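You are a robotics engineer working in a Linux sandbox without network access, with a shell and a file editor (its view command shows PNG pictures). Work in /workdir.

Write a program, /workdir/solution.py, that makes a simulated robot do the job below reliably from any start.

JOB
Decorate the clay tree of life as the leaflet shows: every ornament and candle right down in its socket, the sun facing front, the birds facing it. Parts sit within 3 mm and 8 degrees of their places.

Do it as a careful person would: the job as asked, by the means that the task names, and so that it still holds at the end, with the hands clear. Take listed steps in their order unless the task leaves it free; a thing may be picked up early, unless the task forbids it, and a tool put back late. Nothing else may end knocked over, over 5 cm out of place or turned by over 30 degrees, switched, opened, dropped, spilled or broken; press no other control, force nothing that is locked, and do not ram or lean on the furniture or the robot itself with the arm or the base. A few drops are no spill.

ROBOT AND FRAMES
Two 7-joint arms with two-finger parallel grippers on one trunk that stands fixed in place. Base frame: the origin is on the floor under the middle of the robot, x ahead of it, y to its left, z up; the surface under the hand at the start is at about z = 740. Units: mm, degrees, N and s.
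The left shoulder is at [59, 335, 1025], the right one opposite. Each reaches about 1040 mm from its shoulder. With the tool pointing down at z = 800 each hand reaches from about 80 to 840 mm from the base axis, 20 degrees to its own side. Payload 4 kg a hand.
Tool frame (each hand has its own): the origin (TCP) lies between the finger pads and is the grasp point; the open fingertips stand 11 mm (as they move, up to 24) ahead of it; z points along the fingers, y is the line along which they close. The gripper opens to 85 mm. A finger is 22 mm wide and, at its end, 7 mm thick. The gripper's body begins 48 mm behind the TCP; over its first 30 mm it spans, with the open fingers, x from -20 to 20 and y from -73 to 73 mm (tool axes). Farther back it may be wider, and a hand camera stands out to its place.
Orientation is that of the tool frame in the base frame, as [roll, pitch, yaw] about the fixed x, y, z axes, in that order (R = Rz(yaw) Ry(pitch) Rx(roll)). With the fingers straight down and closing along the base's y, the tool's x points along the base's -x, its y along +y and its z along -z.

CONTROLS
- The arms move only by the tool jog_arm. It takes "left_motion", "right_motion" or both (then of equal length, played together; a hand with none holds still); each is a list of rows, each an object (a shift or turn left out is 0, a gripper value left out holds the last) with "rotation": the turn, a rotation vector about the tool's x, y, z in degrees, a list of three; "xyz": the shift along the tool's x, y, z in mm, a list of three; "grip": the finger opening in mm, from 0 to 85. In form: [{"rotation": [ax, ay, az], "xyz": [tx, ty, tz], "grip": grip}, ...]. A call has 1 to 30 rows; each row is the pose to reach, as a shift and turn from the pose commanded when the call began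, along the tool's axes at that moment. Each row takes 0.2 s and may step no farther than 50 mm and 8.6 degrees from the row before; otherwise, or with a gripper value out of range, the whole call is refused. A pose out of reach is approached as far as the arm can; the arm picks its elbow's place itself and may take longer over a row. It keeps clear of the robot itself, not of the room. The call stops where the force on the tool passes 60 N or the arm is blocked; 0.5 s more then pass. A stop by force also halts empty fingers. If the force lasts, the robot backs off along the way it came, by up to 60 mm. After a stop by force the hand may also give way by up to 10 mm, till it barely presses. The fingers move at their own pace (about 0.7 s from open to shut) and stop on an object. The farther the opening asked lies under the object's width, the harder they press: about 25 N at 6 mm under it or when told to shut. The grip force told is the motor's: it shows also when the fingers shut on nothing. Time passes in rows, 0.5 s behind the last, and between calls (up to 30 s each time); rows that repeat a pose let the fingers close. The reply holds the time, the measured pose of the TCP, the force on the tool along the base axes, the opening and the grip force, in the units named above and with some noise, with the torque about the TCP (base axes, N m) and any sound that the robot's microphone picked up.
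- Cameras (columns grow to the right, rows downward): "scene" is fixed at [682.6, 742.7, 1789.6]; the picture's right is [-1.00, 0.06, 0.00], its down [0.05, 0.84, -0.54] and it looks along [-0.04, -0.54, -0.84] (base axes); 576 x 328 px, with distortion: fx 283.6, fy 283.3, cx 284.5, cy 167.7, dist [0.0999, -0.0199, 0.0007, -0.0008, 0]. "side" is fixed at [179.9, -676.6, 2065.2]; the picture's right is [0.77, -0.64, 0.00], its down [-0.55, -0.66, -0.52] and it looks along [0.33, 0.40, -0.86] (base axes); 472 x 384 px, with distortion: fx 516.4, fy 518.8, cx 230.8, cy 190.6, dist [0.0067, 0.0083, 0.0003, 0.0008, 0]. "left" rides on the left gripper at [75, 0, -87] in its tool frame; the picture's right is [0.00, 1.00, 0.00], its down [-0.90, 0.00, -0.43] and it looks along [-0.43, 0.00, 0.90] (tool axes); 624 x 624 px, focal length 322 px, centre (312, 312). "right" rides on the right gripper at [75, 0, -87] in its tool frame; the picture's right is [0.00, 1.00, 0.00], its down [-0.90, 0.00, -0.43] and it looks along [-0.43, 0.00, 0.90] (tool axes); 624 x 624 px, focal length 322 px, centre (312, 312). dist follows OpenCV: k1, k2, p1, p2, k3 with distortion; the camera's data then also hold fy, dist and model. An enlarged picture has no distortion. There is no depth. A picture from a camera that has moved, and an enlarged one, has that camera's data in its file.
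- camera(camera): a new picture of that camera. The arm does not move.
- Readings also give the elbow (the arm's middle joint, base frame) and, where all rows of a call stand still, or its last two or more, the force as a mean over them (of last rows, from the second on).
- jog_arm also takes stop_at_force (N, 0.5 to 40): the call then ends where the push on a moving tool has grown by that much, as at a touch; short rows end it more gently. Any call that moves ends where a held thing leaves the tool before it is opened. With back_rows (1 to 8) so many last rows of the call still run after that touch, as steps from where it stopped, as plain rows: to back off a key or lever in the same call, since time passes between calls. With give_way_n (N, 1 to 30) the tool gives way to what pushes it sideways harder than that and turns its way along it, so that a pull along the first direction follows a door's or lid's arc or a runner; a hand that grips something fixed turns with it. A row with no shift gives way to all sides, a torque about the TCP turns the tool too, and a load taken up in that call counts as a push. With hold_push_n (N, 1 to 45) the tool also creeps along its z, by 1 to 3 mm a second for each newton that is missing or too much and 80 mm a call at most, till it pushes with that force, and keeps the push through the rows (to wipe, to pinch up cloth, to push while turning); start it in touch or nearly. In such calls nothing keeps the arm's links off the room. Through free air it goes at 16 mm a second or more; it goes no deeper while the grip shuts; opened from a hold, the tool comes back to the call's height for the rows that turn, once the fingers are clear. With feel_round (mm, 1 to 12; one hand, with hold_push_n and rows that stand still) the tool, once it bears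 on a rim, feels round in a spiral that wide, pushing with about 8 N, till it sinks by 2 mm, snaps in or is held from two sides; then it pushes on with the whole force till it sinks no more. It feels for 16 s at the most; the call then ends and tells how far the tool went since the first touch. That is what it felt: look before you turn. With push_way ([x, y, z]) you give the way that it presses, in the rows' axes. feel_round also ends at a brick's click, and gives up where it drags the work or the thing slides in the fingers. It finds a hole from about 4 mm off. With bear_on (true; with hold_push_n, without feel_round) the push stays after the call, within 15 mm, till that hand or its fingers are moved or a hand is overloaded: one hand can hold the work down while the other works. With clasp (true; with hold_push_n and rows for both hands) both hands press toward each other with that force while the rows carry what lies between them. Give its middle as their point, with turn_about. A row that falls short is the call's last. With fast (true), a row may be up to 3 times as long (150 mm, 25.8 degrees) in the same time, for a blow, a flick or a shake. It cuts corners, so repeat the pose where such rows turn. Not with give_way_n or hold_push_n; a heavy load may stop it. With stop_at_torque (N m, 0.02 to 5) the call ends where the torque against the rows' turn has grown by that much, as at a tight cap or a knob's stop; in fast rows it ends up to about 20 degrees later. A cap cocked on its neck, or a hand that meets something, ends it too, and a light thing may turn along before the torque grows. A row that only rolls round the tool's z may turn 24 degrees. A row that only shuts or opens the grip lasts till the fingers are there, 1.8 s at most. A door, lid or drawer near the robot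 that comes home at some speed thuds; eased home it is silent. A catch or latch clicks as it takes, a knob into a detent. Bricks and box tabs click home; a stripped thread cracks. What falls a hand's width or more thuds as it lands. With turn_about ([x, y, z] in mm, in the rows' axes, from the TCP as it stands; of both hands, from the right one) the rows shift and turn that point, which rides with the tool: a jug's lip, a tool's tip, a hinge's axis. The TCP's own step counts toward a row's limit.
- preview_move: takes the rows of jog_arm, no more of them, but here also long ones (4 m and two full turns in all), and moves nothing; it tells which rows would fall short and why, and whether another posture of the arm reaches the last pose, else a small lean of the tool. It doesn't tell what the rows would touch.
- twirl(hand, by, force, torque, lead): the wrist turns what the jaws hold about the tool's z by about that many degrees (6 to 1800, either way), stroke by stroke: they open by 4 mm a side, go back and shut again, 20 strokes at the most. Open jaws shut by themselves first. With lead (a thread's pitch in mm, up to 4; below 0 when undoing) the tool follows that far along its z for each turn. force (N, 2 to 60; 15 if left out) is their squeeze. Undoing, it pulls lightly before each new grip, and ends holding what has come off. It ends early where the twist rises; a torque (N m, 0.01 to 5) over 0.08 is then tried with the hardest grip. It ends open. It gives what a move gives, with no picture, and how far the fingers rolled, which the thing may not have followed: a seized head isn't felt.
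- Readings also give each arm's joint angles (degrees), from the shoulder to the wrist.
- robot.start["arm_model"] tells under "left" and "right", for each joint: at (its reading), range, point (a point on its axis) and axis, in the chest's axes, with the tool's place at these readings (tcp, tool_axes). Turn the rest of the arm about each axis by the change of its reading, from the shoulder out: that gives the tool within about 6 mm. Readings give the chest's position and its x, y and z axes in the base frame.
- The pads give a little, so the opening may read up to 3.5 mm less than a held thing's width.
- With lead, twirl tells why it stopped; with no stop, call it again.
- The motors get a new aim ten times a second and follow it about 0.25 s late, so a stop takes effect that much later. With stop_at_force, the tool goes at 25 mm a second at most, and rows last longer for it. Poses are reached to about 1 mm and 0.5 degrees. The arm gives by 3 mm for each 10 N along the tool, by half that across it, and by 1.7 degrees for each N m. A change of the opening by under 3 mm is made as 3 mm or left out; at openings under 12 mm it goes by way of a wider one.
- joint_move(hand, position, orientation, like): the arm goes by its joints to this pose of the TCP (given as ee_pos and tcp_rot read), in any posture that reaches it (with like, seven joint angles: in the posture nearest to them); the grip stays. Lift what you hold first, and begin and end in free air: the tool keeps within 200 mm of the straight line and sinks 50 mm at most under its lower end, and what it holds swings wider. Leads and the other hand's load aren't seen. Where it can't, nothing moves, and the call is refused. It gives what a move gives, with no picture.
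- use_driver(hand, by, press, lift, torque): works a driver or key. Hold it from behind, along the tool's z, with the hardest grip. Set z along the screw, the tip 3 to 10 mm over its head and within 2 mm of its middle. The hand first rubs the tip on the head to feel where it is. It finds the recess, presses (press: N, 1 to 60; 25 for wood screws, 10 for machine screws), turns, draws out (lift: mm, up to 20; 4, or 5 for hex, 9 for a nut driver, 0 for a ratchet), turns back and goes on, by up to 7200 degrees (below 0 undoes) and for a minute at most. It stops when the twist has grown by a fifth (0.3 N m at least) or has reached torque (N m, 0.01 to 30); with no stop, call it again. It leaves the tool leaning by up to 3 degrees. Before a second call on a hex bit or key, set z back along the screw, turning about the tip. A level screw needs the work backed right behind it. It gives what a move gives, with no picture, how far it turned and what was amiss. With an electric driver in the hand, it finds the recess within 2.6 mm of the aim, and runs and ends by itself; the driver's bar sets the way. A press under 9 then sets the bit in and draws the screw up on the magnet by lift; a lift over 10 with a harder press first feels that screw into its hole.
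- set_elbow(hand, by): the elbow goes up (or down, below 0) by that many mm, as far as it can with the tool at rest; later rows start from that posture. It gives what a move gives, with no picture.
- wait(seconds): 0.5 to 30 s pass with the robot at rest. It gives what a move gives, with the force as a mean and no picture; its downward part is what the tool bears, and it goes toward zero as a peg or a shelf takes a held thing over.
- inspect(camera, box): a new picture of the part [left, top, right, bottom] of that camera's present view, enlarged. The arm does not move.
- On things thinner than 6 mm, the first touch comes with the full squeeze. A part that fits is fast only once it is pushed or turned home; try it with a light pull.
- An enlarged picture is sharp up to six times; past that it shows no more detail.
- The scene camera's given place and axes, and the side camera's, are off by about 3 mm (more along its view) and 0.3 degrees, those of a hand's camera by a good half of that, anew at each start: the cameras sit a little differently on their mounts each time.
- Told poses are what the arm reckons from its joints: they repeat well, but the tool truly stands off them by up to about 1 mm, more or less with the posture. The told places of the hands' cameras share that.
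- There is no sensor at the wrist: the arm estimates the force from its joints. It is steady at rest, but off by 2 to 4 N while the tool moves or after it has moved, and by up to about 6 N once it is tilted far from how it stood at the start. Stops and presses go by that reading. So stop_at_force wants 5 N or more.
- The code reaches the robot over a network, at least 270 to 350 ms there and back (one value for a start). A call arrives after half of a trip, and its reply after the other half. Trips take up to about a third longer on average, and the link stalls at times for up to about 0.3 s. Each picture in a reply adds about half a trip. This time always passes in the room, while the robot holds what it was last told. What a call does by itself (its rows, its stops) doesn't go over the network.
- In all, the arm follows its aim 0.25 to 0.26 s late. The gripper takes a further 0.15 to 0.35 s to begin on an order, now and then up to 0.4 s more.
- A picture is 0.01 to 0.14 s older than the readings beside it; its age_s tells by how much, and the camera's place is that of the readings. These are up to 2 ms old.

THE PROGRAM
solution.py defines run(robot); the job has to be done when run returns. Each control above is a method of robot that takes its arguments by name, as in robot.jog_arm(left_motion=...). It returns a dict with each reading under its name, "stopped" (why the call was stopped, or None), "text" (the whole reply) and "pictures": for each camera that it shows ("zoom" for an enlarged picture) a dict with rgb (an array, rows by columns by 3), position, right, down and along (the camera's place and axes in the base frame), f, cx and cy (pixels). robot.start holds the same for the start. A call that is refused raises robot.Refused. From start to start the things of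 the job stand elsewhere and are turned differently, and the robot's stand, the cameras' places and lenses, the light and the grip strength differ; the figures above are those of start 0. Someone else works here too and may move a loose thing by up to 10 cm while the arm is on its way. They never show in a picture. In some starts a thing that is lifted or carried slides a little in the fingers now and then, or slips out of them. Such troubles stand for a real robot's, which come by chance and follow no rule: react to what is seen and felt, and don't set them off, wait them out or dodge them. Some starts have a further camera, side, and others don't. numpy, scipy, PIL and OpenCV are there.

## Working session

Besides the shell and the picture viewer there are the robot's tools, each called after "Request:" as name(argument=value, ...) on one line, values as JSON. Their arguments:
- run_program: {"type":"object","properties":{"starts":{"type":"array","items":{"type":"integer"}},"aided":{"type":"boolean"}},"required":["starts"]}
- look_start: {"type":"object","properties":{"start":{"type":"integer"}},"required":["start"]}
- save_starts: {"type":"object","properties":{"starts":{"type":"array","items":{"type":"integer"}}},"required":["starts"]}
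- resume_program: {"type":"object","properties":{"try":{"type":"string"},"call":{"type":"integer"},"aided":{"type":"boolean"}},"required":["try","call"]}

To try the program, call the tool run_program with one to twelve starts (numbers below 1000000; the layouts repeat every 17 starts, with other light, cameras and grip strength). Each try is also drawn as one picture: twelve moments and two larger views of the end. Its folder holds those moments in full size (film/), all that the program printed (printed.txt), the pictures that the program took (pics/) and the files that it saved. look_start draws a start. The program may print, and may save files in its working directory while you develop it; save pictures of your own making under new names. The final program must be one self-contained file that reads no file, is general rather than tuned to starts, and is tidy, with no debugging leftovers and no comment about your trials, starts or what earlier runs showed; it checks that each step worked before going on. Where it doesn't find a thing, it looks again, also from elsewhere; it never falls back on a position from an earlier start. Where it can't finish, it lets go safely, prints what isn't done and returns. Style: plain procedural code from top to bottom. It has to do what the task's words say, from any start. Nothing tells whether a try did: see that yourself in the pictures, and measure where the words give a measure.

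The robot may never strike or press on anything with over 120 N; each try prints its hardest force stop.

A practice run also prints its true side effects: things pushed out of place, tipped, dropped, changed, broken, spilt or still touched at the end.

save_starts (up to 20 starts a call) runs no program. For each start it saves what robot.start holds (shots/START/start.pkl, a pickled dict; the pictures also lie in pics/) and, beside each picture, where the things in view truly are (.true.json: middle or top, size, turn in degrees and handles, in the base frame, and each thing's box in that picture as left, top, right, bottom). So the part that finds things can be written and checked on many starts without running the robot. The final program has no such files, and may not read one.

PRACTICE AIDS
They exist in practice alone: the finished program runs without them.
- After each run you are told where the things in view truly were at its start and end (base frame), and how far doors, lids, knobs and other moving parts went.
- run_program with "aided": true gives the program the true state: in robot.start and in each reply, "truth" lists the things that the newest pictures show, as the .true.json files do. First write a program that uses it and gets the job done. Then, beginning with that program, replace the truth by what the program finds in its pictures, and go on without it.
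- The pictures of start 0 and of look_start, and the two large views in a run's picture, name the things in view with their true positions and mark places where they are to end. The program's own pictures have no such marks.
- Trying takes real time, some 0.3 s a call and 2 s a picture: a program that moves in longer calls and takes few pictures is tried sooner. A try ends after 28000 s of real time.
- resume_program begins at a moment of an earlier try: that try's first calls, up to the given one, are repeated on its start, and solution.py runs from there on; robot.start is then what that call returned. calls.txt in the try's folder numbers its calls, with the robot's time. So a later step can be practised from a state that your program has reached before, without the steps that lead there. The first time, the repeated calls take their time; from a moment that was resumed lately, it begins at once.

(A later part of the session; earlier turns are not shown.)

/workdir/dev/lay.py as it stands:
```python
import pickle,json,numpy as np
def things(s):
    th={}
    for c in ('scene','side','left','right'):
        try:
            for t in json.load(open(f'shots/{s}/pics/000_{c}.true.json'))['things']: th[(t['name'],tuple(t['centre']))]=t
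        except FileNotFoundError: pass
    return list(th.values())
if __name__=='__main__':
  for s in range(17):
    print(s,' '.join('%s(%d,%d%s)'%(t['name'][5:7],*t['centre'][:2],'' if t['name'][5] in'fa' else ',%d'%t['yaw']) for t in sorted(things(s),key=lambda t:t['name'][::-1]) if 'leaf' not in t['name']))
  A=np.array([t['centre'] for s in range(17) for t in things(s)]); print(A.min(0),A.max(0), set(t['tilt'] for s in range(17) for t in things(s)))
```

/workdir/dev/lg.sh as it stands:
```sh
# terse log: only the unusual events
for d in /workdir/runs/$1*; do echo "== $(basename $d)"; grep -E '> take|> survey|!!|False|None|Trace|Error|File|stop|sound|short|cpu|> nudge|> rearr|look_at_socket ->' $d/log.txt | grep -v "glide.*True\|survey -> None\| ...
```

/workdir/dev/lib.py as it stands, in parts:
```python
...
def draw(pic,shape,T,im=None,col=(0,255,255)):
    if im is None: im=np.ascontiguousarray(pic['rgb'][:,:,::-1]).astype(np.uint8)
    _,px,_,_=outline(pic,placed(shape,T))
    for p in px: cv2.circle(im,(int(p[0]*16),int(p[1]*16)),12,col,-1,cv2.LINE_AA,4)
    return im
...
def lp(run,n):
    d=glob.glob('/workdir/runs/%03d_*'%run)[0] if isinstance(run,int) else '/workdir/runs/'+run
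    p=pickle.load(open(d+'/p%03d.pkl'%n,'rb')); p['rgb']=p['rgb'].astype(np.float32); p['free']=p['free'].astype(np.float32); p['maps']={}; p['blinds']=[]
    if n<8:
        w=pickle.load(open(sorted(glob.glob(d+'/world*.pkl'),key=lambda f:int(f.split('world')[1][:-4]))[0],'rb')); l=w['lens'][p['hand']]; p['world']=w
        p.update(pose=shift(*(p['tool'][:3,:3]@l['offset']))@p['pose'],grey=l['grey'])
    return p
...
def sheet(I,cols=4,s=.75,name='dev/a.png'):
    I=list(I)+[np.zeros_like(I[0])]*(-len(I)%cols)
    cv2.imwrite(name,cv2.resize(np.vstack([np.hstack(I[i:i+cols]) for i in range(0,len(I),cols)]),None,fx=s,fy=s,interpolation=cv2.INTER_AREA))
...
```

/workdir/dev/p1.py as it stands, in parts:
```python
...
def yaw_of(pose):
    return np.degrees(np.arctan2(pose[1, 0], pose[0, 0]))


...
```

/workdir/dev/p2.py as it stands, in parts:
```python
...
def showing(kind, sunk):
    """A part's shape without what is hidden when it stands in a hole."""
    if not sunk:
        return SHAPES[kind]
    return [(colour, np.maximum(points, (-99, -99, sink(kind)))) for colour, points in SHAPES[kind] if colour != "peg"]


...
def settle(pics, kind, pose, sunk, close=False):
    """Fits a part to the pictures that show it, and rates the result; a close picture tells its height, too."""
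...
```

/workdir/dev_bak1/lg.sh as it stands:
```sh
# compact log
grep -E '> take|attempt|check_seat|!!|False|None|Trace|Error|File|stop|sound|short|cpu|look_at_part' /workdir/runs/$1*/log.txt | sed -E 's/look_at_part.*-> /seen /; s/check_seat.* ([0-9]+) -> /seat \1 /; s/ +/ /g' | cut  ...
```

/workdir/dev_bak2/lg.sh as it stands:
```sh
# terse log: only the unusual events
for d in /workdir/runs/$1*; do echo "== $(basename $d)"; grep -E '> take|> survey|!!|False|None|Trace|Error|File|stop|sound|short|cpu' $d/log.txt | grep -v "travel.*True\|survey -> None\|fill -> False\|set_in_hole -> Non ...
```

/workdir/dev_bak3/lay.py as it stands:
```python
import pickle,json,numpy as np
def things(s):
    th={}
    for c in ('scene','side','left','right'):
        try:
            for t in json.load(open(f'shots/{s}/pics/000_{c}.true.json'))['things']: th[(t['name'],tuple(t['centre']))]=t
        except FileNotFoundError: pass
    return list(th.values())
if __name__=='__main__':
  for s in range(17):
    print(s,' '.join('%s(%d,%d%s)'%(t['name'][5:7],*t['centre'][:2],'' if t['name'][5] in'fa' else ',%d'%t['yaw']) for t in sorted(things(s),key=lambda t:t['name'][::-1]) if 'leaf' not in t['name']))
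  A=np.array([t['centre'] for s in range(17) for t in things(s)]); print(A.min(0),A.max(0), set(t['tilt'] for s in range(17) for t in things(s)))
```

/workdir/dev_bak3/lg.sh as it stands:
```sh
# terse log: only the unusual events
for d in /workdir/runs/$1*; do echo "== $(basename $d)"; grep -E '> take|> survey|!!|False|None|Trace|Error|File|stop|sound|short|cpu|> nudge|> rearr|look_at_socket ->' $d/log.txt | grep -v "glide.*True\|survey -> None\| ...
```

Request:
run_program(starts=[19,17,5,23,24,25], aided=true)

```text
start 19: the program ran to its end; ended at 885 s after 468 calls; force stops 0; side effects: none; picture: runs/020_start19/film.png
truly, at the start (base frame, mm): clay tree middle [599.0, -108.0, 832.0], turned -99.0 degrees; clay apple middle [768.0, 242.0, 764.0], turned -76.0 degrees; clay apple middle [425.0, -566.0, 764.0], turned 143.0 degrees; clay flower middle [477.0, 360.0, 762.0], turned 38.0 degrees; clay flower middle [706.0, -395.0, 762.0], turned 61.0 degrees; clay leaf middle [514.0, 137.0, 776.0], turned -93.0 degrees; clay leaf middle [495.0, -332.0, 776.0], turned -90.0 degrees; clay flower middle [745.0, 131.0, 762.0], turned -92.0 degrees; clay flower middle [419.0, -285.0, 762.0], turned 66.0 degrees; clay flower middle [416.0, -8.0, 762.0], turned -136.0 degrees; clay flower middle [445.0, -137.0, 762.0], turned 28.0 degrees; clay leaf middle [587.0, 201.0, 776.0], turned -93.0 degrees; clay leaf middle [635.0, -332.0, 776.0], turned -90.0 degrees; clay sun middle [657.0, 198.0, 778.0], turned -93.0 degrees; clay bird middle [591.0, 270.0, 773.0], turned -93.0 degrees; clay bird middle [565.0, -399.0, 773.0], turned -90.0 degrees
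truly, at the end (base frame, mm): clay tree middle [599.0, -108.0, 832.0], turned -99.0 degrees; clay apple middle [540.0, -66.0, 818.0], turned -74.0 degrees; clay apple middle [530.0, -129.0, 818.0], turned -176.0 degrees; clay flower middle [550.0, -5.0, 811.0], turned 21.0 degrees; clay flower middle [520.0, -190.0, 811.0], turned 80.0 degrees; clay leaf middle [559.0, 54.0, 814.0], turned -99.0 degrees; clay leaf middle [510.0, -250.0, 814.0], turned -99.0 degrees; clay flower middle [595.0, -73.0, 871.0], turned -100.0 degrees; clay flower middle [584.0, -140.0, 871.0], turned 20.0 degrees; clay flower middle [605.0, -8.0, 861.0], turned -160.0 degrees; clay flower middle [573.0, -205.0, 861.0], turned 22.0 degrees; clay leaf middle [616.0, 57.0, 854.0], turned -101.0 degrees; clay leaf middle [563.0, -270.0, 854.0], turned -100.0 degrees; clay sun middle [644.0, -115.0, 941.0], turned -99.0 degrees; clay bird middle [654.0, -47.0, 921.0], turned -99.0 degrees; clay bird middle [632.0, -183.0, 921.0], turned 81.0 degrees
Every ornament and candle is in its socket.

start 17: the program ran to its end; ended at 990 s after 500 calls; force stops 0; side effects: none; picture: runs/020_start17/film.png
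truly, at the start (base frame, mm): clay tree middle [651.0, 103.0, 832.0], turned -44.0 degrees; clay apple middle [485.0, 453.0, 764.0], turned -21.0 degrees; clay apple middle [598.0, -144.0, 764.0], turned -3.0 degrees; clay flower middle [585.0, 569.0, 762.0], turned -52.0 degrees; clay flower middle [540.0, -322.0, 762.0], turned 21.0 degrees; clay leaf middle [595.0, 332.0, 776.0], turned -90.0 degrees; clay leaf middle [710.0, -136.0, 776.0], turned -108.0 degrees; clay flower middle [522.0, 353.0, 762.0], turned -91.0 degrees; clay flower middle [748.0, -370.0, 762.0], turned -39.0 degrees; clay flower middle [896.0, 263.0, 762.0], turned -53.0 degrees; clay flower middle [489.0, -243.0, 762.0], turned -51.0 degrees; clay leaf middle [665.0, 400.0, 776.0], turned -90.0 degrees; clay leaf middle [843.0, -180.0, 776.0], turned -108.0 degrees; clay sun middle [735.0, 400.0, 778.0], turned -90.0 degrees; clay bird middle [665.0, 469.0, 773.0], turned -90.0 degrees; clay bird middle [756.0, -222.0, 773.0], turned -108.0 degrees
truly, at the end (base frame, mm): clay tree middle [651.0, 103.0, 832.0], turned -44.0 degrees; clay apple middle [583.0, 78.0, 818.0], turned -24.0 degrees; clay apple middle [629.0, 34.0, 818.0], turned -6.0 degrees; clay flower middle [538.0, 120.0, 811.0], turned -43.0 degrees; clay flower middle [674.0, -9.0, 811.0], turned 17.0 degrees; clay leaf middle [494.0, 162.0, 814.0], turned 137.0 degrees; clay leaf middle [718.0, -51.0, 814.0], turned 136.0 degrees; clay flower middle [619.0, 119.0, 871.0], turned -163.0 degrees; clay flower middle [669.0, 72.0, 871.0], turned -44.0 degrees; clay flower middle [571.0, 165.0, 861.0], turned -105.0 degrees; clay flower middle [716.0, 27.0, 861.0], turned -103.0 degrees; clay leaf middle [764.0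, -19.0, 854.0], turned -45.0 degrees; clay leaf middle [524.0, 210.0, 854.0], turned -43.0 degrees; clay sun middle [682.0, 135.0, 941.0], turned -44.0 degrees; clay bird middle [632.0, 183.0, 921.0], turned -43.0 degrees; clay bird middle [732.0, 88.0, 921.0], turned 136.0 degrees
Every ornament and candle is in its socket.

start 5: the program ran to its end; ended at 1091 s after 548 calls; force stops 0; side effects: none; picture: runs/020_start5/film.png
truly, at the start (base frame, mm): clay tree middle [635.0, 125.0, 832.0], turned -90.0 degrees; clay apple middle [839.0, 519.0, 764.0], turned 177.0 degrees; clay apple middle [794.0, -74.0, 764.0], turned 144.0 degrees; clay flower middle [498.0, 275.0, 762.0], turned -61.0 degrees; clay flower middle [748.0, -142.0, 762.0], turned -116.0 degrees; clay leaf middle [624.0, 362.0, 776.0], turned -81.0 degrees; clay leaf middle [525.0, -96.0, 776.0], turned -115.0 degrees; clay flower middle [483.0, 165.0, 762.0], turned 119.0 degrees; clay flower middle [765.0, 1.0, 762.0], turned 100.0 degrees; clay flower middle [483.0, 397.0, 762.0], turned -109.0 degrees; clay flower middle [495.0, -284.0, 752.0], turned 127.0 degrees; clay leaf middle [683.0, 440.0, 776.0], turned -81.0 degrees; clay leaf middle [652.0, -155.0, 776.0], turned -115.0 degrees; clay sun middle [752.0, 451.0, 778.0], turned -81.0 degrees; clay bird middle [672.0, 508.0, 773.0], turned -81.0 degrees; clay bird middle [560.0, -186.0, 773.0], turned -115.0 degrees
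truly, at the end (base frame, mm): clay tree middle [635.0, 125.0, 832.0], turned -90.0 degrees; clay apple middle [570.0, 157.0, 818.0], turned -174.0 degrees; clay apple middle [570.0, 93.0, 818.0], turned 151.0 degrees; clay flower middle [570.0, 219.0, 811.0], turned -90.0 degrees; clay flower middle [570.0, 31.0, 811.0], turned -89.0 degrees; clay leaf middle [570.0, 279.0, 814.0], turned -90.0 degrees; clay leaf middle [570.0, -29.0, 814.0], turned -91.0 degrees; clay flower middle [625.0, 91.0, 871.0], turned 90.0 degrees; clay flower middle [625.0, 159.0, 871.0], turned 29.0 degrees; clay flower middle [625.0, 25.0, 861.0], turned -151.0 degrees; clay flower middle [625.0, 225.0, 861.0], turned -90.0 degrees; clay leaf middle [625.0, 291.0, 854.0], turned -90.0 degrees; clay leaf middle [625.0, -41.0, 854.0], turned -90.0 degrees; clay sun middle [680.0, 125.0, 941.0], turned -90.0 degrees; clay bird middle [680.0, 194.0, 921.0], turned -90.0 degrees; clay bird middle [680.0, 56.0, 921.0], turned 90.0 degrees
Every ornament and candle is in its socket.

start 23: the program ran to its end; ended at 1048 s after 515 calls; force stops 0; side effects: none; picture: runs/020_start23/film.png
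truly, at the start (base frame, mm): clay tree middle [688.0, -6.0, 832.0], turned -90.0 degrees; clay apple middle [563.0, 142.0, 764.0], turned 56.0 degrees; clay apple middle [794.0, -243.0, 764.0], turned 55.0 degrees; clay flower middle [836.0, 425.0, 762.0], turned -50.0 degrees; clay flower middle [525.0, -47.0, 762.0], turned -5.0 degrees; clay leaf middle [598.0, 294.0, 776.0], turned -88.0 degrees; clay leaf middle [584.0, -223.0, 776.0], turned -89.0 degrees; clay flower middle [557.0, 451.0, 762.0], turned 75.0 degrees; clay flower middle [503.0, -397.0, 762.0], turned -45.0 degrees; clay flower middle [840.0, 240.0, 762.0], turned -129.0 degrees; clay flower middle [495.0, -152.0, 762.0], turned 4.0 degrees; clay leaf middle [666.0, 364.0, 776.0], turned -88.0 degrees; clay leaf middle [724.0, -222.0, 776.0], turned -89.0 degrees; clay sun middle [736.0, 366.0, 778.0], turned -88.0 degrees; clay bird middle [664.0, 433.0, 773.0], turned -88.0 degrees; clay bird middle [655.0, -290.0, 773.0], turned -89.0 degrees
truly, at the end (base frame, mm): clay tree middle [688.0, -6.0, 832.0], turned -90.0 degrees; clay apple middle [622.0, 26.0, 818.0], turned 47.0 degrees; clay apple middle [623.0, -38.0, 818.0], turned 25.0 degrees; clay flower middle [622.0, 88.0, 811.0], turned -90.0 degrees; clay flower middle [623.0, -100.0, 811.0], turned -30.0 degrees; clay leaf middle [622.0, 148.0, 814.0], turned -91.0 degrees; clay leaf middle [623.0, -160.0, 814.0], turned -90.0 degrees; clay flower middle [677.0, 28.0, 871.0], turned 90.0 degrees; clay flower middle [678.0, -40.0, 871.0], turned -30.0 degrees; clay flower middle [677.0, 94.0, 861.0], turned -150.0 degrees; clay flower middle [678.0, -106.0, 861.0], turned -30.0 degrees; clay leaf middle [677.0, 160.0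, 854.0], turned -89.0 degrees; clay leaf middle [678.0, -172.0, 854.0], turned -91.0 degrees; clay sun middle [732.0, -6.0, 941.0], turned -89.0 degrees; clay bird middle [732.0, 63.0, 921.0], turned -90.0 degrees; clay bird middle [733.0, -75.0, 921.0], turned 90.0 degrees
Every ornament and candle is in its socket.

start 24: the program ran to its end; ended at 1073 s after 552 calls; force stops 0; side effects: none; picture: runs/020_start24/film.png
truly, at the start (base frame, mm): clay tree middle [611.0, -46.0, 832.0], turned -94.0 degrees; clay apple middle [705.0, 385.0, 764.0], turned 73.0 degrees; clay apple middle [780.0, -437.0, 750.0], turned 123.0 degrees; clay flower middle [755.0, -81.0, 762.0], turned -91.0 degrees; clay flower middle [728.0, -556.0, 762.0], turned -75.0 degrees; clay leaf middle [545.0, 182.0, 776.0], turned -90.0 degrees; clay leaf middle [610.0, -299.0, 776.0], turned -97.0 degrees; clay flower middle [503.0, 383.0, 762.0], turned -64.0 degrees; clay flower middle [536.0, -522.0, 762.0], turned -169.0 degrees; clay flower middle [569.0, 395.0, 762.0], turned -137.0 degrees; clay flower middle [437.0, -55.0, 762.0], turned 13.0 degrees; clay leaf middle [615.0, 250.0, 776.0], turned -90.0 degrees; clay leaf middle [749.0, -315.0, 776.0], turned -97.0 degrees; clay sun middle [685.0, 250.0, 778.0], turned -90.0 degrees; clay bird middle [615.0, 319.0, 773.0], turned -90.0 degrees; clay bird middle [671.0, -374.0, 773.0], turned -97.0 degrees
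truly, at the end (base frame, mm): clay tree middle [611.0, -46.0, 832.0], turned -94.0 degrees; clay apple middle [548.0, -9.0, 818.0], turned 79.0 degrees; clay apple middle [544.0, -73.0, 818.0], turned 64.0 degrees; clay flower middle [552.0, 53.0, 811.0], turned -93.0 degrees; clay flower middle [540.0, -135.0, 811.0], turned -95.0 degrees; clay leaf middle [556.0, 113.0, 814.0], turned -94.0 degrees; clay leaf middle [536.0, -195.0, 814.0], turned -94.0 degrees; clay flower middle [603.0, -11.0, 871.0], turned -95.0 degrees; clay flower middle [599.0, -79.0, 871.0], turned -155.0 degrees; clay flower middle [608.0, 55.0, 861.0], turned -154.0 degrees; clay flower middle [594.0, -145.0, 861.0], turned 27.0 degrees; clay leaf middle [612.0, 121.0, 854.0], turned -94.0 degrees; clay leaf middle [590.0, -211.0, 854.0], turned -94.0 degrees; clay sun middle [656.0, -49.0, 941.0], turned -95.0 degrees; clay bird middle [660.0, 20.0, 921.0], turned -94.0 degrees; clay bird middle [651.0, -118.0, 921.0], turned 86.0 degrees
Every ornament and candle is in its socket.

start 25: the program ran to its end; ended at 802 s after 436 calls; force stops 0; side effects: none; picture: runs/020_start25/film.png
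truly, at the start (base frame, mm): clay tree middle [535.0, 25.0, 832.0], turned -90.0 degrees; clay apple middle [549.0, 506.0, 764.0], turned 161.0 degrees; clay apple middle [440.0, -202.0, 764.0], turned 77.0 degrees; clay flower middle [373.0, 5.0, 762.0], turned 143.0 degrees; clay flower middle [588.0, -194.0, 762.0], turned 168.0 degrees; clay leaf middle [445.0, 282.0, 776.0], turned -90.0 degrees; clay leaf middle [500.0, -296.0, 776.0], turned -77.0 degrees; clay flower middle [581.0, 244.0, 762.0], turned 76.0 degrees; clay flower middle [329.0, -212.0, 762.0], turned -88.0 degrees; clay flower middle [361.0, 333.0, 762.0], turned -84.0 degrees; clay flower middle [377.0, -316.0, 762.0], turned -149.0 degrees; clay leaf middle [515.0, 350.0, 776.0], turned -90.0 degrees; clay leaf middle [636.0, -264.0, 776.0], turned -77.0 degrees; clay sun middle [585.0, 350.0, 778.0], turned -90.0 degrees; clay bird middle [515.0, 419.0, 773.0], turned -90.0 degrees; clay bird middle [584.0, -346.0, 773.0], turned -77.0 degrees
truly, at the end (base frame, mm): clay tree middle [535.0, 25.0, 832.0], turned -90.0 degrees; clay apple middle [470.0, 57.0, 818.0], turned 132.0 degrees; clay apple middle [470.0, -7.0, 818.0], turned 87.0 degrees; clay flower middle [470.0, 119.0, 811.0], turned 150.0 degrees; clay flower middle [470.0, -69.0, 811.0], turned -29.0 degrees; clay leaf middle [470.0, 179.0, 814.0], turned -90.0 degrees; clay leaf middle [470.0, -129.0, 814.0], turned -90.0 degrees; clay flower middle [525.0, 59.0, 871.0], turned 89.0 degrees; clay flower middle [525.0, -9.0, 871.0], turned -89.0 degrees; clay flower middle [525.0, 125.0, 861.0], turned -30.0 degrees; clay flower middle [525.0, -75.0, 861.0], turned -149.0 degrees; clay leaf middle [525.0, 191.0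, 854.0], turned -91.0 degrees; clay leaf middle [525.0, -141.0, 854.0], turned -90.0 degrees; clay sun middle [580.0, 25.0, 941.0], turned -89.0 degrees; clay bird middle [580.0, 94.0, 921.0], turned -90.0 degrees; clay bird middle [580.0, -44.0, 921.0], turned 90.0 degrees
Every ornament and candle is in its socket.
```

```bash
cd /workdir; sh dev/lg.sh 020
```

```text
== 020_start17
 > take way(right bird w20 c29.4 to rackT(709.2 -137.4 746.2 y150.0 l0.0)) pic98
[survey]
cpu 73
== 020_start19
[survey]
 > take way(right candle w14 c0.0 to socket16) pic104
 !! preview right (row 1: joint 6 at its end ; short by 3.0 mm and 3.0 degrees; another posture of the arm reaches the last p
cpu 62
== 020_start23
 > take way(right apple w28 c3.1 to socket1) pic26
 glide right [618.3 -42.0 903.0 -329.6 22.2 0.1] None -> False [-2.1 64.4 -1.6 45.1 -20.0 61.4 -110.0]
 > rearrange right [618.3 -42.0 903.0 -329.6 22.2 0.1]
 > take way(right leaf w7 c5.5 to socket5) pic38
 look_at_part  leaf T(726.7 -222.9 745.8 y90.1 l0.5) sunk1 sc0.83 -> False from leaf T(726.7 -222.9 745.8 y90.1 l0.5) sunk1 s
[survey]
 > take way(right bird w20 c29.0 to rackT(586.6 -360.8 746.0 y-120.0 l0.0)) pic107
[survey]
 > take way(right candle w14 c0.1 to socket16) pic118
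 look_at_socket -> (sun T(733.4 -5.8 908.5 y-89.3 l0.1) sunk1 sc0.90, True)
cpu 83
== 020_start24
 > take way(right apple w28 c38.6 to tableT(498.6 -286.9 742.4 y-87.9 l69.4)) pic26
[survey]
[survey]
[survey]
cpu 107
== 020_start25
[survey]
cpu 64
== 020_start5
 > take way(right leaf w7 c0.8 to socket11) pic44
 #187 t352 jog 14 [624.8 -45.0 889.5]  w 6.8 gf 32.0 stop 14 
 > take way(right pink flower w37 c20.6 to socket8) pic70
 check_seat  8 (pink flower T(625.9 225.7 839.2 y-108.0 l0.4) sunk1 sc0.85, False)
[survey]
 check_seat  8 (pink flower T(624.5 224.8 838.7 y-107.2 l0.8) sunk1 sc0.86, False)
 look_at_socket -> (pink flower T(624.5 224.8 838.7 y-107.2 l0.8) sunk1 sc0.86, False)
 > take way(right bird w20 c26.5 to rackT(468.3 -218.1 745.9 y60.0 l0.0)) pic115
[survey]
cpu 123
```

View /workdir/runs/020_start19/film.png

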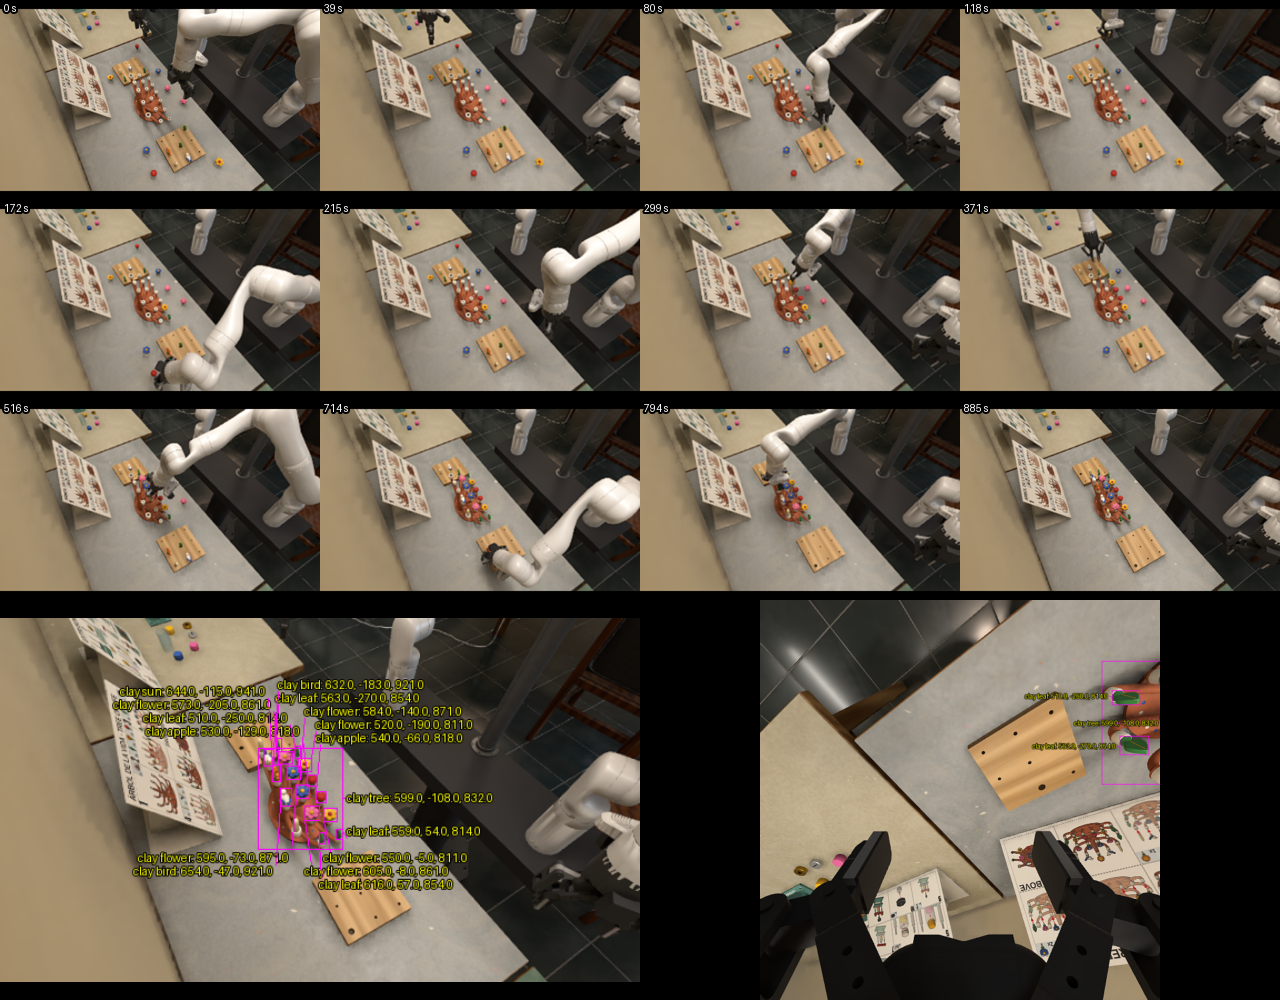

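```bash
cd /workdir && grep -n -B12 -A6 "look_at_part  *leaf.*False" runs/020_start23/log.txt | cut -c1-220; echo; grep -n -A75 "> take  way(right apple w28 c38.6" runs/020_start24/log.txt | cut -c1-170 | grep -v "fit \|glide" | head -70
```

```text
176: > take  way(right apple w28 c38.6 pick[785.1 -438.1 767.6 -177.6 -15.6 0.1] to tableT(498.6 -286.9 742.4 y-87.9 l69.4)) pic26
177-    #117 t256 jog 12 [784.6 -435.9 764.7] F [0.6 -0.1 0.0] w 42.9 gf 0.0 
178-  look_at_part (pic26, pic27) apple T(754.0 -437.2 742.4 y5.5 l73.4) sunk0 sc0.90 -> True from apple T(753.7 -437.1 742.3 y5.8 l74.5) sunk0 sc0.93
179-    #119 t258 jog 5 [787.2 -437.3 766.7] F [-0.5 -0.2 -0.6] w 42.9 gf 0.0 
180-    #120 t260 jog 1 [787.1 -437.2 766.6] F [-0.8 -0.2 0.3] w 28.2 gf 18.1 
181- take -> True
182- > lay_down  [500.0 -318.2 768.9 -268.0 -15.7 0.3]
184-    #125 t273 jog 10 [499.6 -317.9 769.3] F [-0.4 0.0 -0.2] w 28.2 gf 18.3 
185-    #126 t274 jog 1 [499.7 -317.9 769.5] F [-0.4 0.0 0.1] w 42.2 gf 0.1 
186- lay_down -> True
187-fill -> False
188-> survey 
190-   #131 t288 jog 1 [410.7 470.9 1069.7] F [-2.1 -1.7 -0.7] w 84.8 gf 0.1 
195-   #144 t305 jog 1 [411.0 -469.4 1069.9] F [0.5 0.3 0.2] w 85.1 gf 0.1 
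200-survey -> None
201-  tree T(611.1 -46.3 739.7 y-93.9 l0.0) racks (T(613.4 249.4 740.0 y89.9 l0.0), T(667.0 -375.8 740.0 y83.1 l0.0)) leaflet T(840.0 -416.0 740.0 y12.5 l0.0) holes 17 fi
202-    pink flower T(569.8 394.8 739.9 y42.8 l0.1) sunk0 sc0.93
203-    pink flower T(437.1 -55.2 739.9 y13.1 l0.1) sunk0 sc0.91
204-    blue flower T(534.7 -524.0 739.9 y11.6 l0.1) sunk0 sc0.91
205-    blue flower T(503.1 382.4 740.0 y-4.4 l0.1) sunk0 sc0.87
206-    yellow flower T(728.2 -558.5 739.9 y45.4 l0.2) sunk0 sc0.86
207-    leaf T(609.6 -300.0 745.9 y82.0 l0.4) sunk1 sc0.86
208-    sun T(685.5 249.5 745.8 y90.4 l0.2) sunk1 sc0.86
209-    apple T(499.7 -288.2 740.7 y-89.4 l70.0) sunk0 sc0.82
210-    leaf T(615.6 249.4 745.8 y89.2 l0.5) sunk1 sc0.78
211-    bird T(670.1 -375.9 746.0 y-98.1 l0.1) sunk1 sc0.77
212-    candle T(739.3 -384.1 743.4 y0.0 l0.1) sunk1 sc0.77
213-    bird T(615.2 317.8 745.9 y-90.1 l0.1) sunk1 sc0.76
214-    candle T(684.7 318.0 743.3 y0.0 l0.2) sunk1 sc0.76
215-    leaf T(748.5 -317.2 746.0 y116.1 l0.4) sunk1 sc0.74
216-> fill  1
217- > approach  right [503.8 -383.8 808.9 -88.6 -48.0 -0.8] 42.50
219- approach -> True
220- look_at_part (pic36) apple T(496.9 -285.8 740.3 y-87.0 l72.5) sunk0 sc0.93 -> True from apple T(499.7 -288.2 740.7 y-89.4 l70.0) sunk0 sc0.82
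221- > take  way(right apple w28 c6.0 pick[501.5 -331.8 762.1 -88.6 -48.0 -0.8] to socket1) pic36
222-    #161 t346 jog 13 [502.0 -333.2 762.9] F [-1.4 -3.6 6.7] w 42.9 gf 1.0 
223-  look_at_part (pic36, pic37) apple T(497.0 -286.3 741.2 y-86.8 l72.5) sunk0 sc0.92 -> True from apple T(496.9 -285.8 740.3 y-87.0 l72.5) sunk0 sc0.93
224-    #163 t349 jog 5 [502.2 -332.9 762.8] F [-0.6 -6.3 11.5] w 43.2 gf 1.7 
225-    #164 t350 jog 1 [503.1 -331.5 763.9] F [1.3 -4.2 12.7] w 28.2 gf 17.8 
226- take -> False
227-fill -> False
228-> set_in_hole  rackT(592.4 -435.2 746.0 y-90.0 l0.0) [592.3 -427.2 796.2 -89.8 21.9 0.3]
231- look_in_hand  pic38 -> True apple held T(12.0 0.0 50.2 y-179.6 l157.3)
233- look_at_holder  (pic38) T(592.4 -435.2 762.0 y0.0 l0.0) rackT(592.4 -435.2 746.0 y-90.0 l0.0) -> T(590.7 -435.5 761.6 y0.0 l0.0)
235- look_in_hand  pic39 -> True apple held T(12.5 0.0 49.4 y-179.7 l157.3)
237- look_at_holder  (pic38, pic39) T(590.7 -435.5 761.6 y0.0 l0.0) rackT(592.4 -435.2 746.0 y-90.0 l0.0) -> T(590.8 -435.4 761.6 y-0.0 l0.0)
238-   #172 t366 jog 14 [592.3 -427.7 805.4] F [-1.7 -0.3 -0.3] w 28.2 gf 17.9 
239-   #173 t368 jog 6 [592.8 -427.6 797.3] F [0.4 0.0 -1.3] w 28.2 gf 17.5 
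```

```bash
cd /workdir && grep -n -A42 "> take  way(right pink flower w37 c20.6" runs/020_start5/log.txt | cut -c1-170 ; cat dev/lib.py dev/v5.py dev/v3.py
```

```text
449: > take  way(right pink flower w37 c20.6 pick[491.5 -301.0 770.3 -122.4 -18.1 -14.2] to socket8) pic70
450-    #279 t566 jog 13 [490.8 -301.7 770.5] F [0.3 -1.8 3.5] w 50.9 gf 0.8 
451-  look_at_part (pic70, pic71) pink flower T(501.9 -263.0 742.1 y-124.1 l65.0) sunk0 sc0.79 -> True from pink flower T(501.8 -262.7 740.9 y-123.5 l65.6) sunk0 sc0.81
452-    #281 t569 jog 4 [491.8 -301.4 770.3] F [0.8 -0.9 4.9] w 51.1 gf 1.0 
453-    #282 t571 jog 1 [492.2 -302.1 770.8] F [1.2 -0.1 4.3] w 36.0 gf 31.8 
454- take -> True
455- > set_in_hole  socket8 [614.3 222.0 886.8 14.7 45.0 0.7]
456-  glide  right [614.3 222.0 947.8 14.7 45.0 0.7] None -> True [57.2 48.5 4.6 67.1 43.2 35.1 110.0]
457-     fit attempt d [0.9 -0.2 0.4] rot [0.0 -0.6 -0.8] sup 0.92
458-  look_in_hand  pic72 -> True pink flower held T(25.7 -0.8 41.9 y160.6 l135.7)
459-     fit look_at_holder d [1.0 0.8 0.3] rot [0.1 -0.0 -0.2] sup 0.93
460-  look_at_holder  (pic72) T(634.7 124.9 739.5 y-89.9 l0.0) socket8 -> T(635.7 125.7 739.9 y-90.1 l0.2)
461-     fit attempt d [-0.3 -0.1 0.0] rot [-0.1 0.1 -0.4] sup 0.92
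462-  look_in_hand  pic73 -> True pink flower held T(25.9 -0.8 41.7 y161.0 l135.5)
463-     fit look_at_holder d [0.3 0.0 -0.2] rot [0.0 -0.0 0.1] sup 0.91
464-  look_at_holder  (pic72, pic73) T(635.7 125.7 739.9 y-90.1 l0.2) socket8 -> T(636.0 125.8 739.7 y-90.0 l0.2)
465-    #291 t592 jog 14 [615.1 222.7 896.6] F [0.7 0.7 -1.9] w 36.0 gf 31.0 
466-    #292 t594 jog 6 [615.1 222.7 888.6] F [-0.7 0.1 -2.9] w 36.0 gf 30.7 
467-     fit attempt d [-0.0 0.2 -0.0] rot [0.3 -0.1 -1.7] sup 0.83
468-     fit attempt d [-0.1 0.2 -0.0] rot [0.3 -0.1 -2.3] sup 0.87
469-     fit attempt d [-0.1 0.2 4.0] rot [0.3 -0.1 -1.7] sup 0.86
470-     fit attempt d [9.1 5.4 2.1] rot [6.8 -14.9 -0.5] sup 0.12
471-     fit attempt d [-7.6 -2.0 -0.9] rot [-2.7 11.5 -1.9] sup 0.85
472-     fit attempt d [-7.6 -2.0 3.1] rot [-2.7 11.4 -2.1] sup 0.85
473-     fit attempt d [0.8 3.3 1.3] rot [3.5 -2.7 0.8] sup 0.11
474-     fit attempt d [0.3 -0.1 -0.0] rot [-0.8 -0.2 -1.9] sup 0.89
475-     fit attempt d [7.5 2.4 3.2] rot [3.4 -11.7 -2.2] sup 0.86
476-     fit attempt d [-8.0 -3.2 0.4] rot [-5.7 13.9 0.0] sup 0.04
477-     fit attempt d [-15.4 -4.2 -3.7] rot [-6.2 24.0 -2.1] sup 0.86
478-     fit attempt d [-15.4 -4.1 0.3] rot [-6.1 23.9 -1.4] sup 0.86
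479-     fit attempt d [1.8 4.0 -2.3] rot [1.0 4.3 0.8] sup 0.15
480-     fit attempt d [7.2 3.0 -3.3] rot [2.8 -2.1 0.1] sup 0.69
481-     fit attempt d [8.2 2.2 1.3] rot [2.5 -12.8 -2.0] sup 0.89
482-     fit attempt d [2.7 -3.0 2.0] rot [-5.4 3.9 1.3] sup 0.13
483-  look_in_hand  pic74 True -> True pink flower held T(25.9 -0.6 41.7 y163.3 l135.7)
484-    #294 t596 jog 1 [615.3 222.6 889.0] F [-0.6 0.2 -2.7] w 50.4 gf 0.1 
485- set_in_hole -> T(636.0 125.8 739.7 y-90.0 l0.2)
486- check_seat (pic75) T(636.0 125.8 739.7 y-90.0 l0.2) 8 -> (pink flower T(625.9 225.7 839.2 y-108.0 l0.4) sunk1 sc0.85, False)
487-fill -> False
488-> survey 
489- glide  right [410.0 -470.0 1070.0 -33.1 10.0 0.0] None -> True [5.8 2.3 27.4 101.0 1.0 67.2 168.6]
490-   #299 t606 jog 1 [410.8 472.0 1070.4] F [1.8 -0.9 1.7] w 85.2 gf 0.0 
491- glide  left [640.0 400.0 1050.0 18.4 10.0 0.0] None -> True [-1.0 31.5 9.3 64.0 -3.3 75.3 171.1]
import sys,pickle,time,glob; sys.path.insert(0,'/workdir/dev')
for f in sorted(glob.glob('/workdir/dev/p[0-9].py')): exec(compile(open(f).read(),f,'exec'))
from lay import things
def toolof(r,h):
    T=shift(*r[h+'_ee_pos']); T[:3,:3]=Rotation.from_euler('xyz',r[h+'_tcp_rot'],degrees=True).as_matrix(); return T
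def draw(pic,shape,T,im=None,col=(0,255,255)):
    if im is None: im=np.ascontiguousarray(pic['rgb'][:,:,::-1]).astype(np.uint8)
    _,px,_,_=outline(pic,placed(shape,T))
    for p in px: cv2.circle(im,(int(p[0]*16),int(p[1]*16)),12,col,-1,cv2.LINE_AA,4)
    return im
def surveypics(s,cal=True):
    o=pickle.load(open(f'/workdir/runs/008_start{s}/out.pkl','rb')); out=[]
    for hand in('left','right'):
        st=pickle.load(open(f'/workdir/shots/{s}/start.pkl','rb')); mount=inverse(toolof(st,hand))@told(st['pictures'][hand])
        mk=lambda off,g:[make_picture(P,h,told(P)@inverse(mount),r[h+'_grip_width'],off,g) for h,r,P in o if h==hand]
        pics=mk(np.zeros(3),(0,0)); g=table_grey(pics); off=camera_offset(pics) if cal else np.zeros(3)
        out+=mk(off,g)
    return out
def lp(run,n):
    d=glob.glob('/workdir/runs/%03d_*'%run)[0] if isinstance(run,int) else '/workdir/runs/'+run
    p=pickle.load(open(d+'/p%03d.pkl'%n,'rb')); p['rgb']=p['rgb'].astype(np.float32); p['free']=p['free'].astype(np.float32); p['maps']={}; p['blinds']=[]
    if n<8:
        w=pickle.load(open(sorted(glob.glob(d+'/world*.pkl'),key=lambda f:int(f.split('world')[1][:-4]))[0],'rb')); l=w['lens'][p['hand']]; p['world']=w
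        p.update(pose=shift(*(p['tool'][:3,:3]@l['offset']))@p['pose'],grey=l['grey'])
    return p
def bgr(p): return np.ascontiguousarray(p['rgb'][:,:,::-1]).astype(np.uint8)
def sheet(I,cols=4,s=.75,name='dev/a.png'):
    I=list(I)+[np.zeros_like(I[0])]*(-len(I)%cols)
    cv2.imwrite(name,cv2.resize(np.vstack([np.hstack(I[i:i+cols]) for i in range(0,len(I),cols)]),None,fx=s,fy=s,interpolation=cv2.INTER_AREA))
np.set_printoptions(suppress=True,precision=2,linewidth=200)
from lib import *
def show(run,n,sunk=False,held=None):
    p=lp(run,n); w=p['world']; load=w['load']; shape=showing(load['kind'],sunk); tool=p['tool']
    q=blinded(p,[x for x in other_pieces(w) if x[0] in dict(shape)])
    pose,s=fit([q],shape,tool@(load['held'] if held is None else held),(1.5,.6,1.2,1.5,2,2),(2.5,1.5,1,.6),axes=tool[:3,:3],pivot=load['pivot'])
    e=find_edges(q,placed(shape,pose),.6); im=bgr(p)
    for r,px in zip(e,project(p,e[:,:3])):
        col=(0,0,255) if r[7]<.2 else (255,0,0) if abs(r[6])>.3 else (0,255,0)
        cv2.circle(im,(int(px[0]*16),int(px[1]*16)),24,col,-1,cv2.LINE_AA,4)
    cv2.putText(im,'%s %d %.2f'%(run,n,s),(5,20),0,.6,(0,255,255),2); return im
if __name__=='__main__':
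    sheet([show(a.split(':')[0],int(a.split(':')[1]),a.endswith(':S')) for a in sys.argv[1:]],3,.68)
# crops around a world point in the pictures n0..n1 of a run
from lib import *
run=sys.argv[1]; n0,n1=int(sys.argv[2]),int(sys.argv[3]); P=np.array(list(map(float,sys.argv[4:7]))); half=float(sys.argv[7]) if len(sys.argv)>7 else 50
I=[]
for n in range(n0,n1):
    p=lp(run,n)
    if not in_view(p,P): continue
    c=project(p,P); r=half*p['f']/depth(p,P); t=np.linspace(-r,r,200)
    im=sample(p['rgb'],np.dstack(np.meshgrid(c[0]+t,c[1]+t)))[:,:,::-1].astype(np.uint8).copy(); cv2.putText(im,str(n),(3,15),0,.5,(0,0,255),1); I.append(im)
import os
old=pickle.load(open('dev/crops.pkl','rb')) if os.environ.get('ADD') else []
I=old+I[:6]+[np.zeros_like(I[0])]*(-len(I[:6])%6); pickle.dump(I,open('dev/crops.pkl','wb')); sheet(I,6,1)
```

```bash
cd /workdir && grep -n -B8 -A4 "look_at_part.*-> False" runs/020_start23/log.txt | cut -c1-240; grep -n -B3 -A3 "look_at_socket ->" runs/020_start23/log.txt | cut -c1-200; cat dev/ed.py
```

```text
272-    #172 t358 jog 1 [623.8 -167.0 839.3] F [-1.1 -0.3 0.9] w 20.7 gf 0.0 
273- set_in_hole -> T(687.5 -5.5 741.0 y-90.0 l0.1)
274- check_seat (pic43) T(687.5 -5.5 741.0 y-90.0 l0.1) 5 -> (leaf T(622.5 -159.0 783.6 y-89.9 l0.7) sunk1 sc0.85, True)
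275-fill -> True
276-> fill  11
277- > approach  right [726.0 -282.6 845.7 -269.4 45.0 -0.7] 21.00
278-  glide  right [726.0 -282.6 845.7 -269.4 45.0 -0.7] 21.00 -> True [-13.2 69.6 4.7 40.2 -47.2 87.4 -64.1]
279- approach -> True
280: look_at_part (pic44) leaf T(726.7 -222.9 745.8 y90.1 l0.5) sunk1 sc0.83 -> False from leaf T(726.7 -222.9 745.8 y90.1 l0.5) sunk1 sc0.83
281-fill -> False
282-> survey 
283- glide  right [410.0 -470.0 1070.0 -33.0 10.0 0.0] None -> True [-30.5 2.7 -11.1 100.1 3.3 67.6 165.6]
284-   #181 t384 jog 1 [411.5 470.6 1069.9] F [-2.1 0.1 -0.1] w 85.2 gf 0.1 
839-  approach -> True
840-    fit look_at_socket d [-0.9 0.4 -0.4] rot [-0.0 -0.0 0.1] sup 0.98
841-  check_seat (pic132) T(688.2 -6.1 739.7 y-89.7 l0.0) 12 -> (sun T(733.4 -5.8 908.5 y-89.3 l0.1) sunk1 sc0.90, True)
842: look_at_socket -> (sun T(733.4 -5.8 908.5 y-89.3 l0.1) sunk1 sc0.90, True)
843-survey -> None
844-  tree T(689.1 -6.5 740.0 y-89.8 l0.0) racks (T(666.0 364.2 740.0 y91.6 l0.0), T(654.3 -291.9 740.0 y90.6 l0.0)) leaflet T(888.0 -280.0 740.0 y-3.0 l0.0) holes 17 filled {0, 1, 2, 3, 4, 5, 6, 7, 8
845-glide  left [410.0 470.0 1070.0 33.0 10.0 0.0] None -> True [-24.1 2.7 -3.8 100.4 2.3 67.1 166.6]
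class F:
    def __init__(s,n): s.f='/workdir/dev/'+n; s.s=open(s.f).read()
    def sub(s,a,b):
        assert s.s.count(a)==1,(s.f,s.s.count(a),a); s.s=s.s.replace(a,b); open(s.f,'w').write(s.s)
    def block(s,first,nxt,new):
        assert s.s.count(first)==1,(s.f,first)
        i=s.s.index(first); j=s.s.index(nxt,i) if nxt else len(s.s); s.s=s.s[:i]+new+s.s[j:]; open(s.f,'w').write(s.s)
```

```bash
cd /workdir && cat > dev/q1.py <<'E'
from lib import *
p=lp('020_start23',44); w=p['world']
part=[q for q in w['parts'] if q['kind']=='leaf' and abs(q['pose'][0,3]-726)<5][0]
im=draw(p,showing('leaf',True),part['pose'])
s=settle([p],'leaf',part['pose'],True,True); print(s['score'],s['support'],s['pose'][:3,3],yaw_of(s['pose']))
im2=draw(p,showing('leaf',True),s['pose'])
sheet([im,im2],2,.8)
E
cd dev && python3 q1.py 2>&1 | tail -3; cd ..; python3 dev/q1.py; grep -n "leaf T" runs/020_start23/log.txt | sed -n 1,24p | cut -c1-200
```

```text
0.44461016815442306 0.5288461538461539 [ 722.79 -217.49  746.17] 92.74723124495502
0.44461016815442306 0.5288461538461539 [ 722.79 -217.49  746.17] 92.74723124495502
23:    leaf T(586.1 -224.4 745.9 y89.5 l0.7) sunk1 sc0.85
25:    leaf T(600.5 294.3 745.9 y91.7 l0.7) sunk1 sc0.84
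26:    leaf T(726.7 -222.9 745.8 y90.1 l0.5) sunk1 sc0.83
28:    leaf T(668.8 364.4 746.0 y91.7 l0.7) sunk1 sc0.76
37: look_at_part (pic8) leaf T(597.6 293.8 745.4 y91.8 l0.1) sunk1 sc0.83 -> True from leaf T(600.5 294.3 745.9 y91.7 l0.7) sunk1 sc0.84
40:  look_at_part (pic8, pic9) leaf T(597.6 293.8 745.3 y92.2 l0.3) sunk1 sc0.82 -> True from leaf T(597.6 293.8 745.4 y91.8 l0.1) sunk1 sc0.83
60: check_seat (pic13) T(687.2 -5.7 740.7 y-89.8 l0.2) 4 -> (leaf T(621.4 147.8 783.6 y-90.9 l0.2) sunk1 sc0.89, True)
251: look_at_part (pic38) leaf T(583.4 -221.7 745.5 y90.2 l0.4) sunk1 sc0.84 -> True from leaf T(586.1 -224.4 745.9 y89.5 l0.7) sunk1 sc0.85
254:  look_at_part (pic38, pic39) leaf T(583.6 -222.2 746.1 y90.5 l0.3) sunk1 sc0.82 -> True from leaf T(583.4 -221.7 745.5 y90.2 l0.4) sunk1 sc0.84
274: check_seat (pic43) T(687.5 -5.5 741.0 y-90.0 l0.1) 5 -> (leaf T(622.5 -159.0 783.6 y-89.9 l0.7) sunk1 sc0.85, True)
280: look_at_part (pic44) leaf T(726.7 -222.9 745.8 y90.1 l0.5) sunk1 sc0.83 -> False from leaf T(726.7 -222.9 745.8 y90.1 l0.5) sunk1 sc0.83
300:    leaf T(726.2 -222.9 746.0 y90.1 l0.5) sunk1 sc0.83
305:    leaf T(668.4 364.0 745.9 y92.2 l0.6) sunk1 sc0.73
311: look_at_part (pic53) leaf T(723.5 -220.6 745.8 y90.5 l0.3) sunk1 sc0.84 -> True from leaf T(726.2 -222.9 746.0 y90.1 l0.5) sunk1 sc0.83
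314:  look_at_part (pic53, pic54) leaf T(723.4 -220.7 745.5 y90.3 l0.7) sunk1 sc0.84 -> True from leaf T(723.5 -220.6 745.8 y90.5 l0.3) sunk1 sc0.84
334: check_seat (pic58) T(687.3 -5.1 740.8 y-89.9 l0.1) 11 -> (leaf T(677.6 -170.6 823.7 y-90.9 l0.6) sunk1 sc0.86, True)
534: look_at_part (pic83) leaf T(665.7 363.9 745.4 y92.2 l0.1) sunk1 sc0.76 -> True from leaf T(668.4 364.0 745.9 y92.2 l0.6) sunk1 sc0.73
537:  look_at_part (pic83, pic84) leaf T(665.7 363.7 745.1 y91.9 l0.3) sunk1 sc0.70 -> True from leaf T(665.7 363.9 745.4 y92.2 l0.1) sunk1 sc0.76
557: check_seat (pic88) T(686.8 -5.9 739.8 y-89.8 l0.1) 10 -> (leaf T(676.4 159.3 823.7 y-89.3 l0.3) sunk1 sc0.87, True)
```

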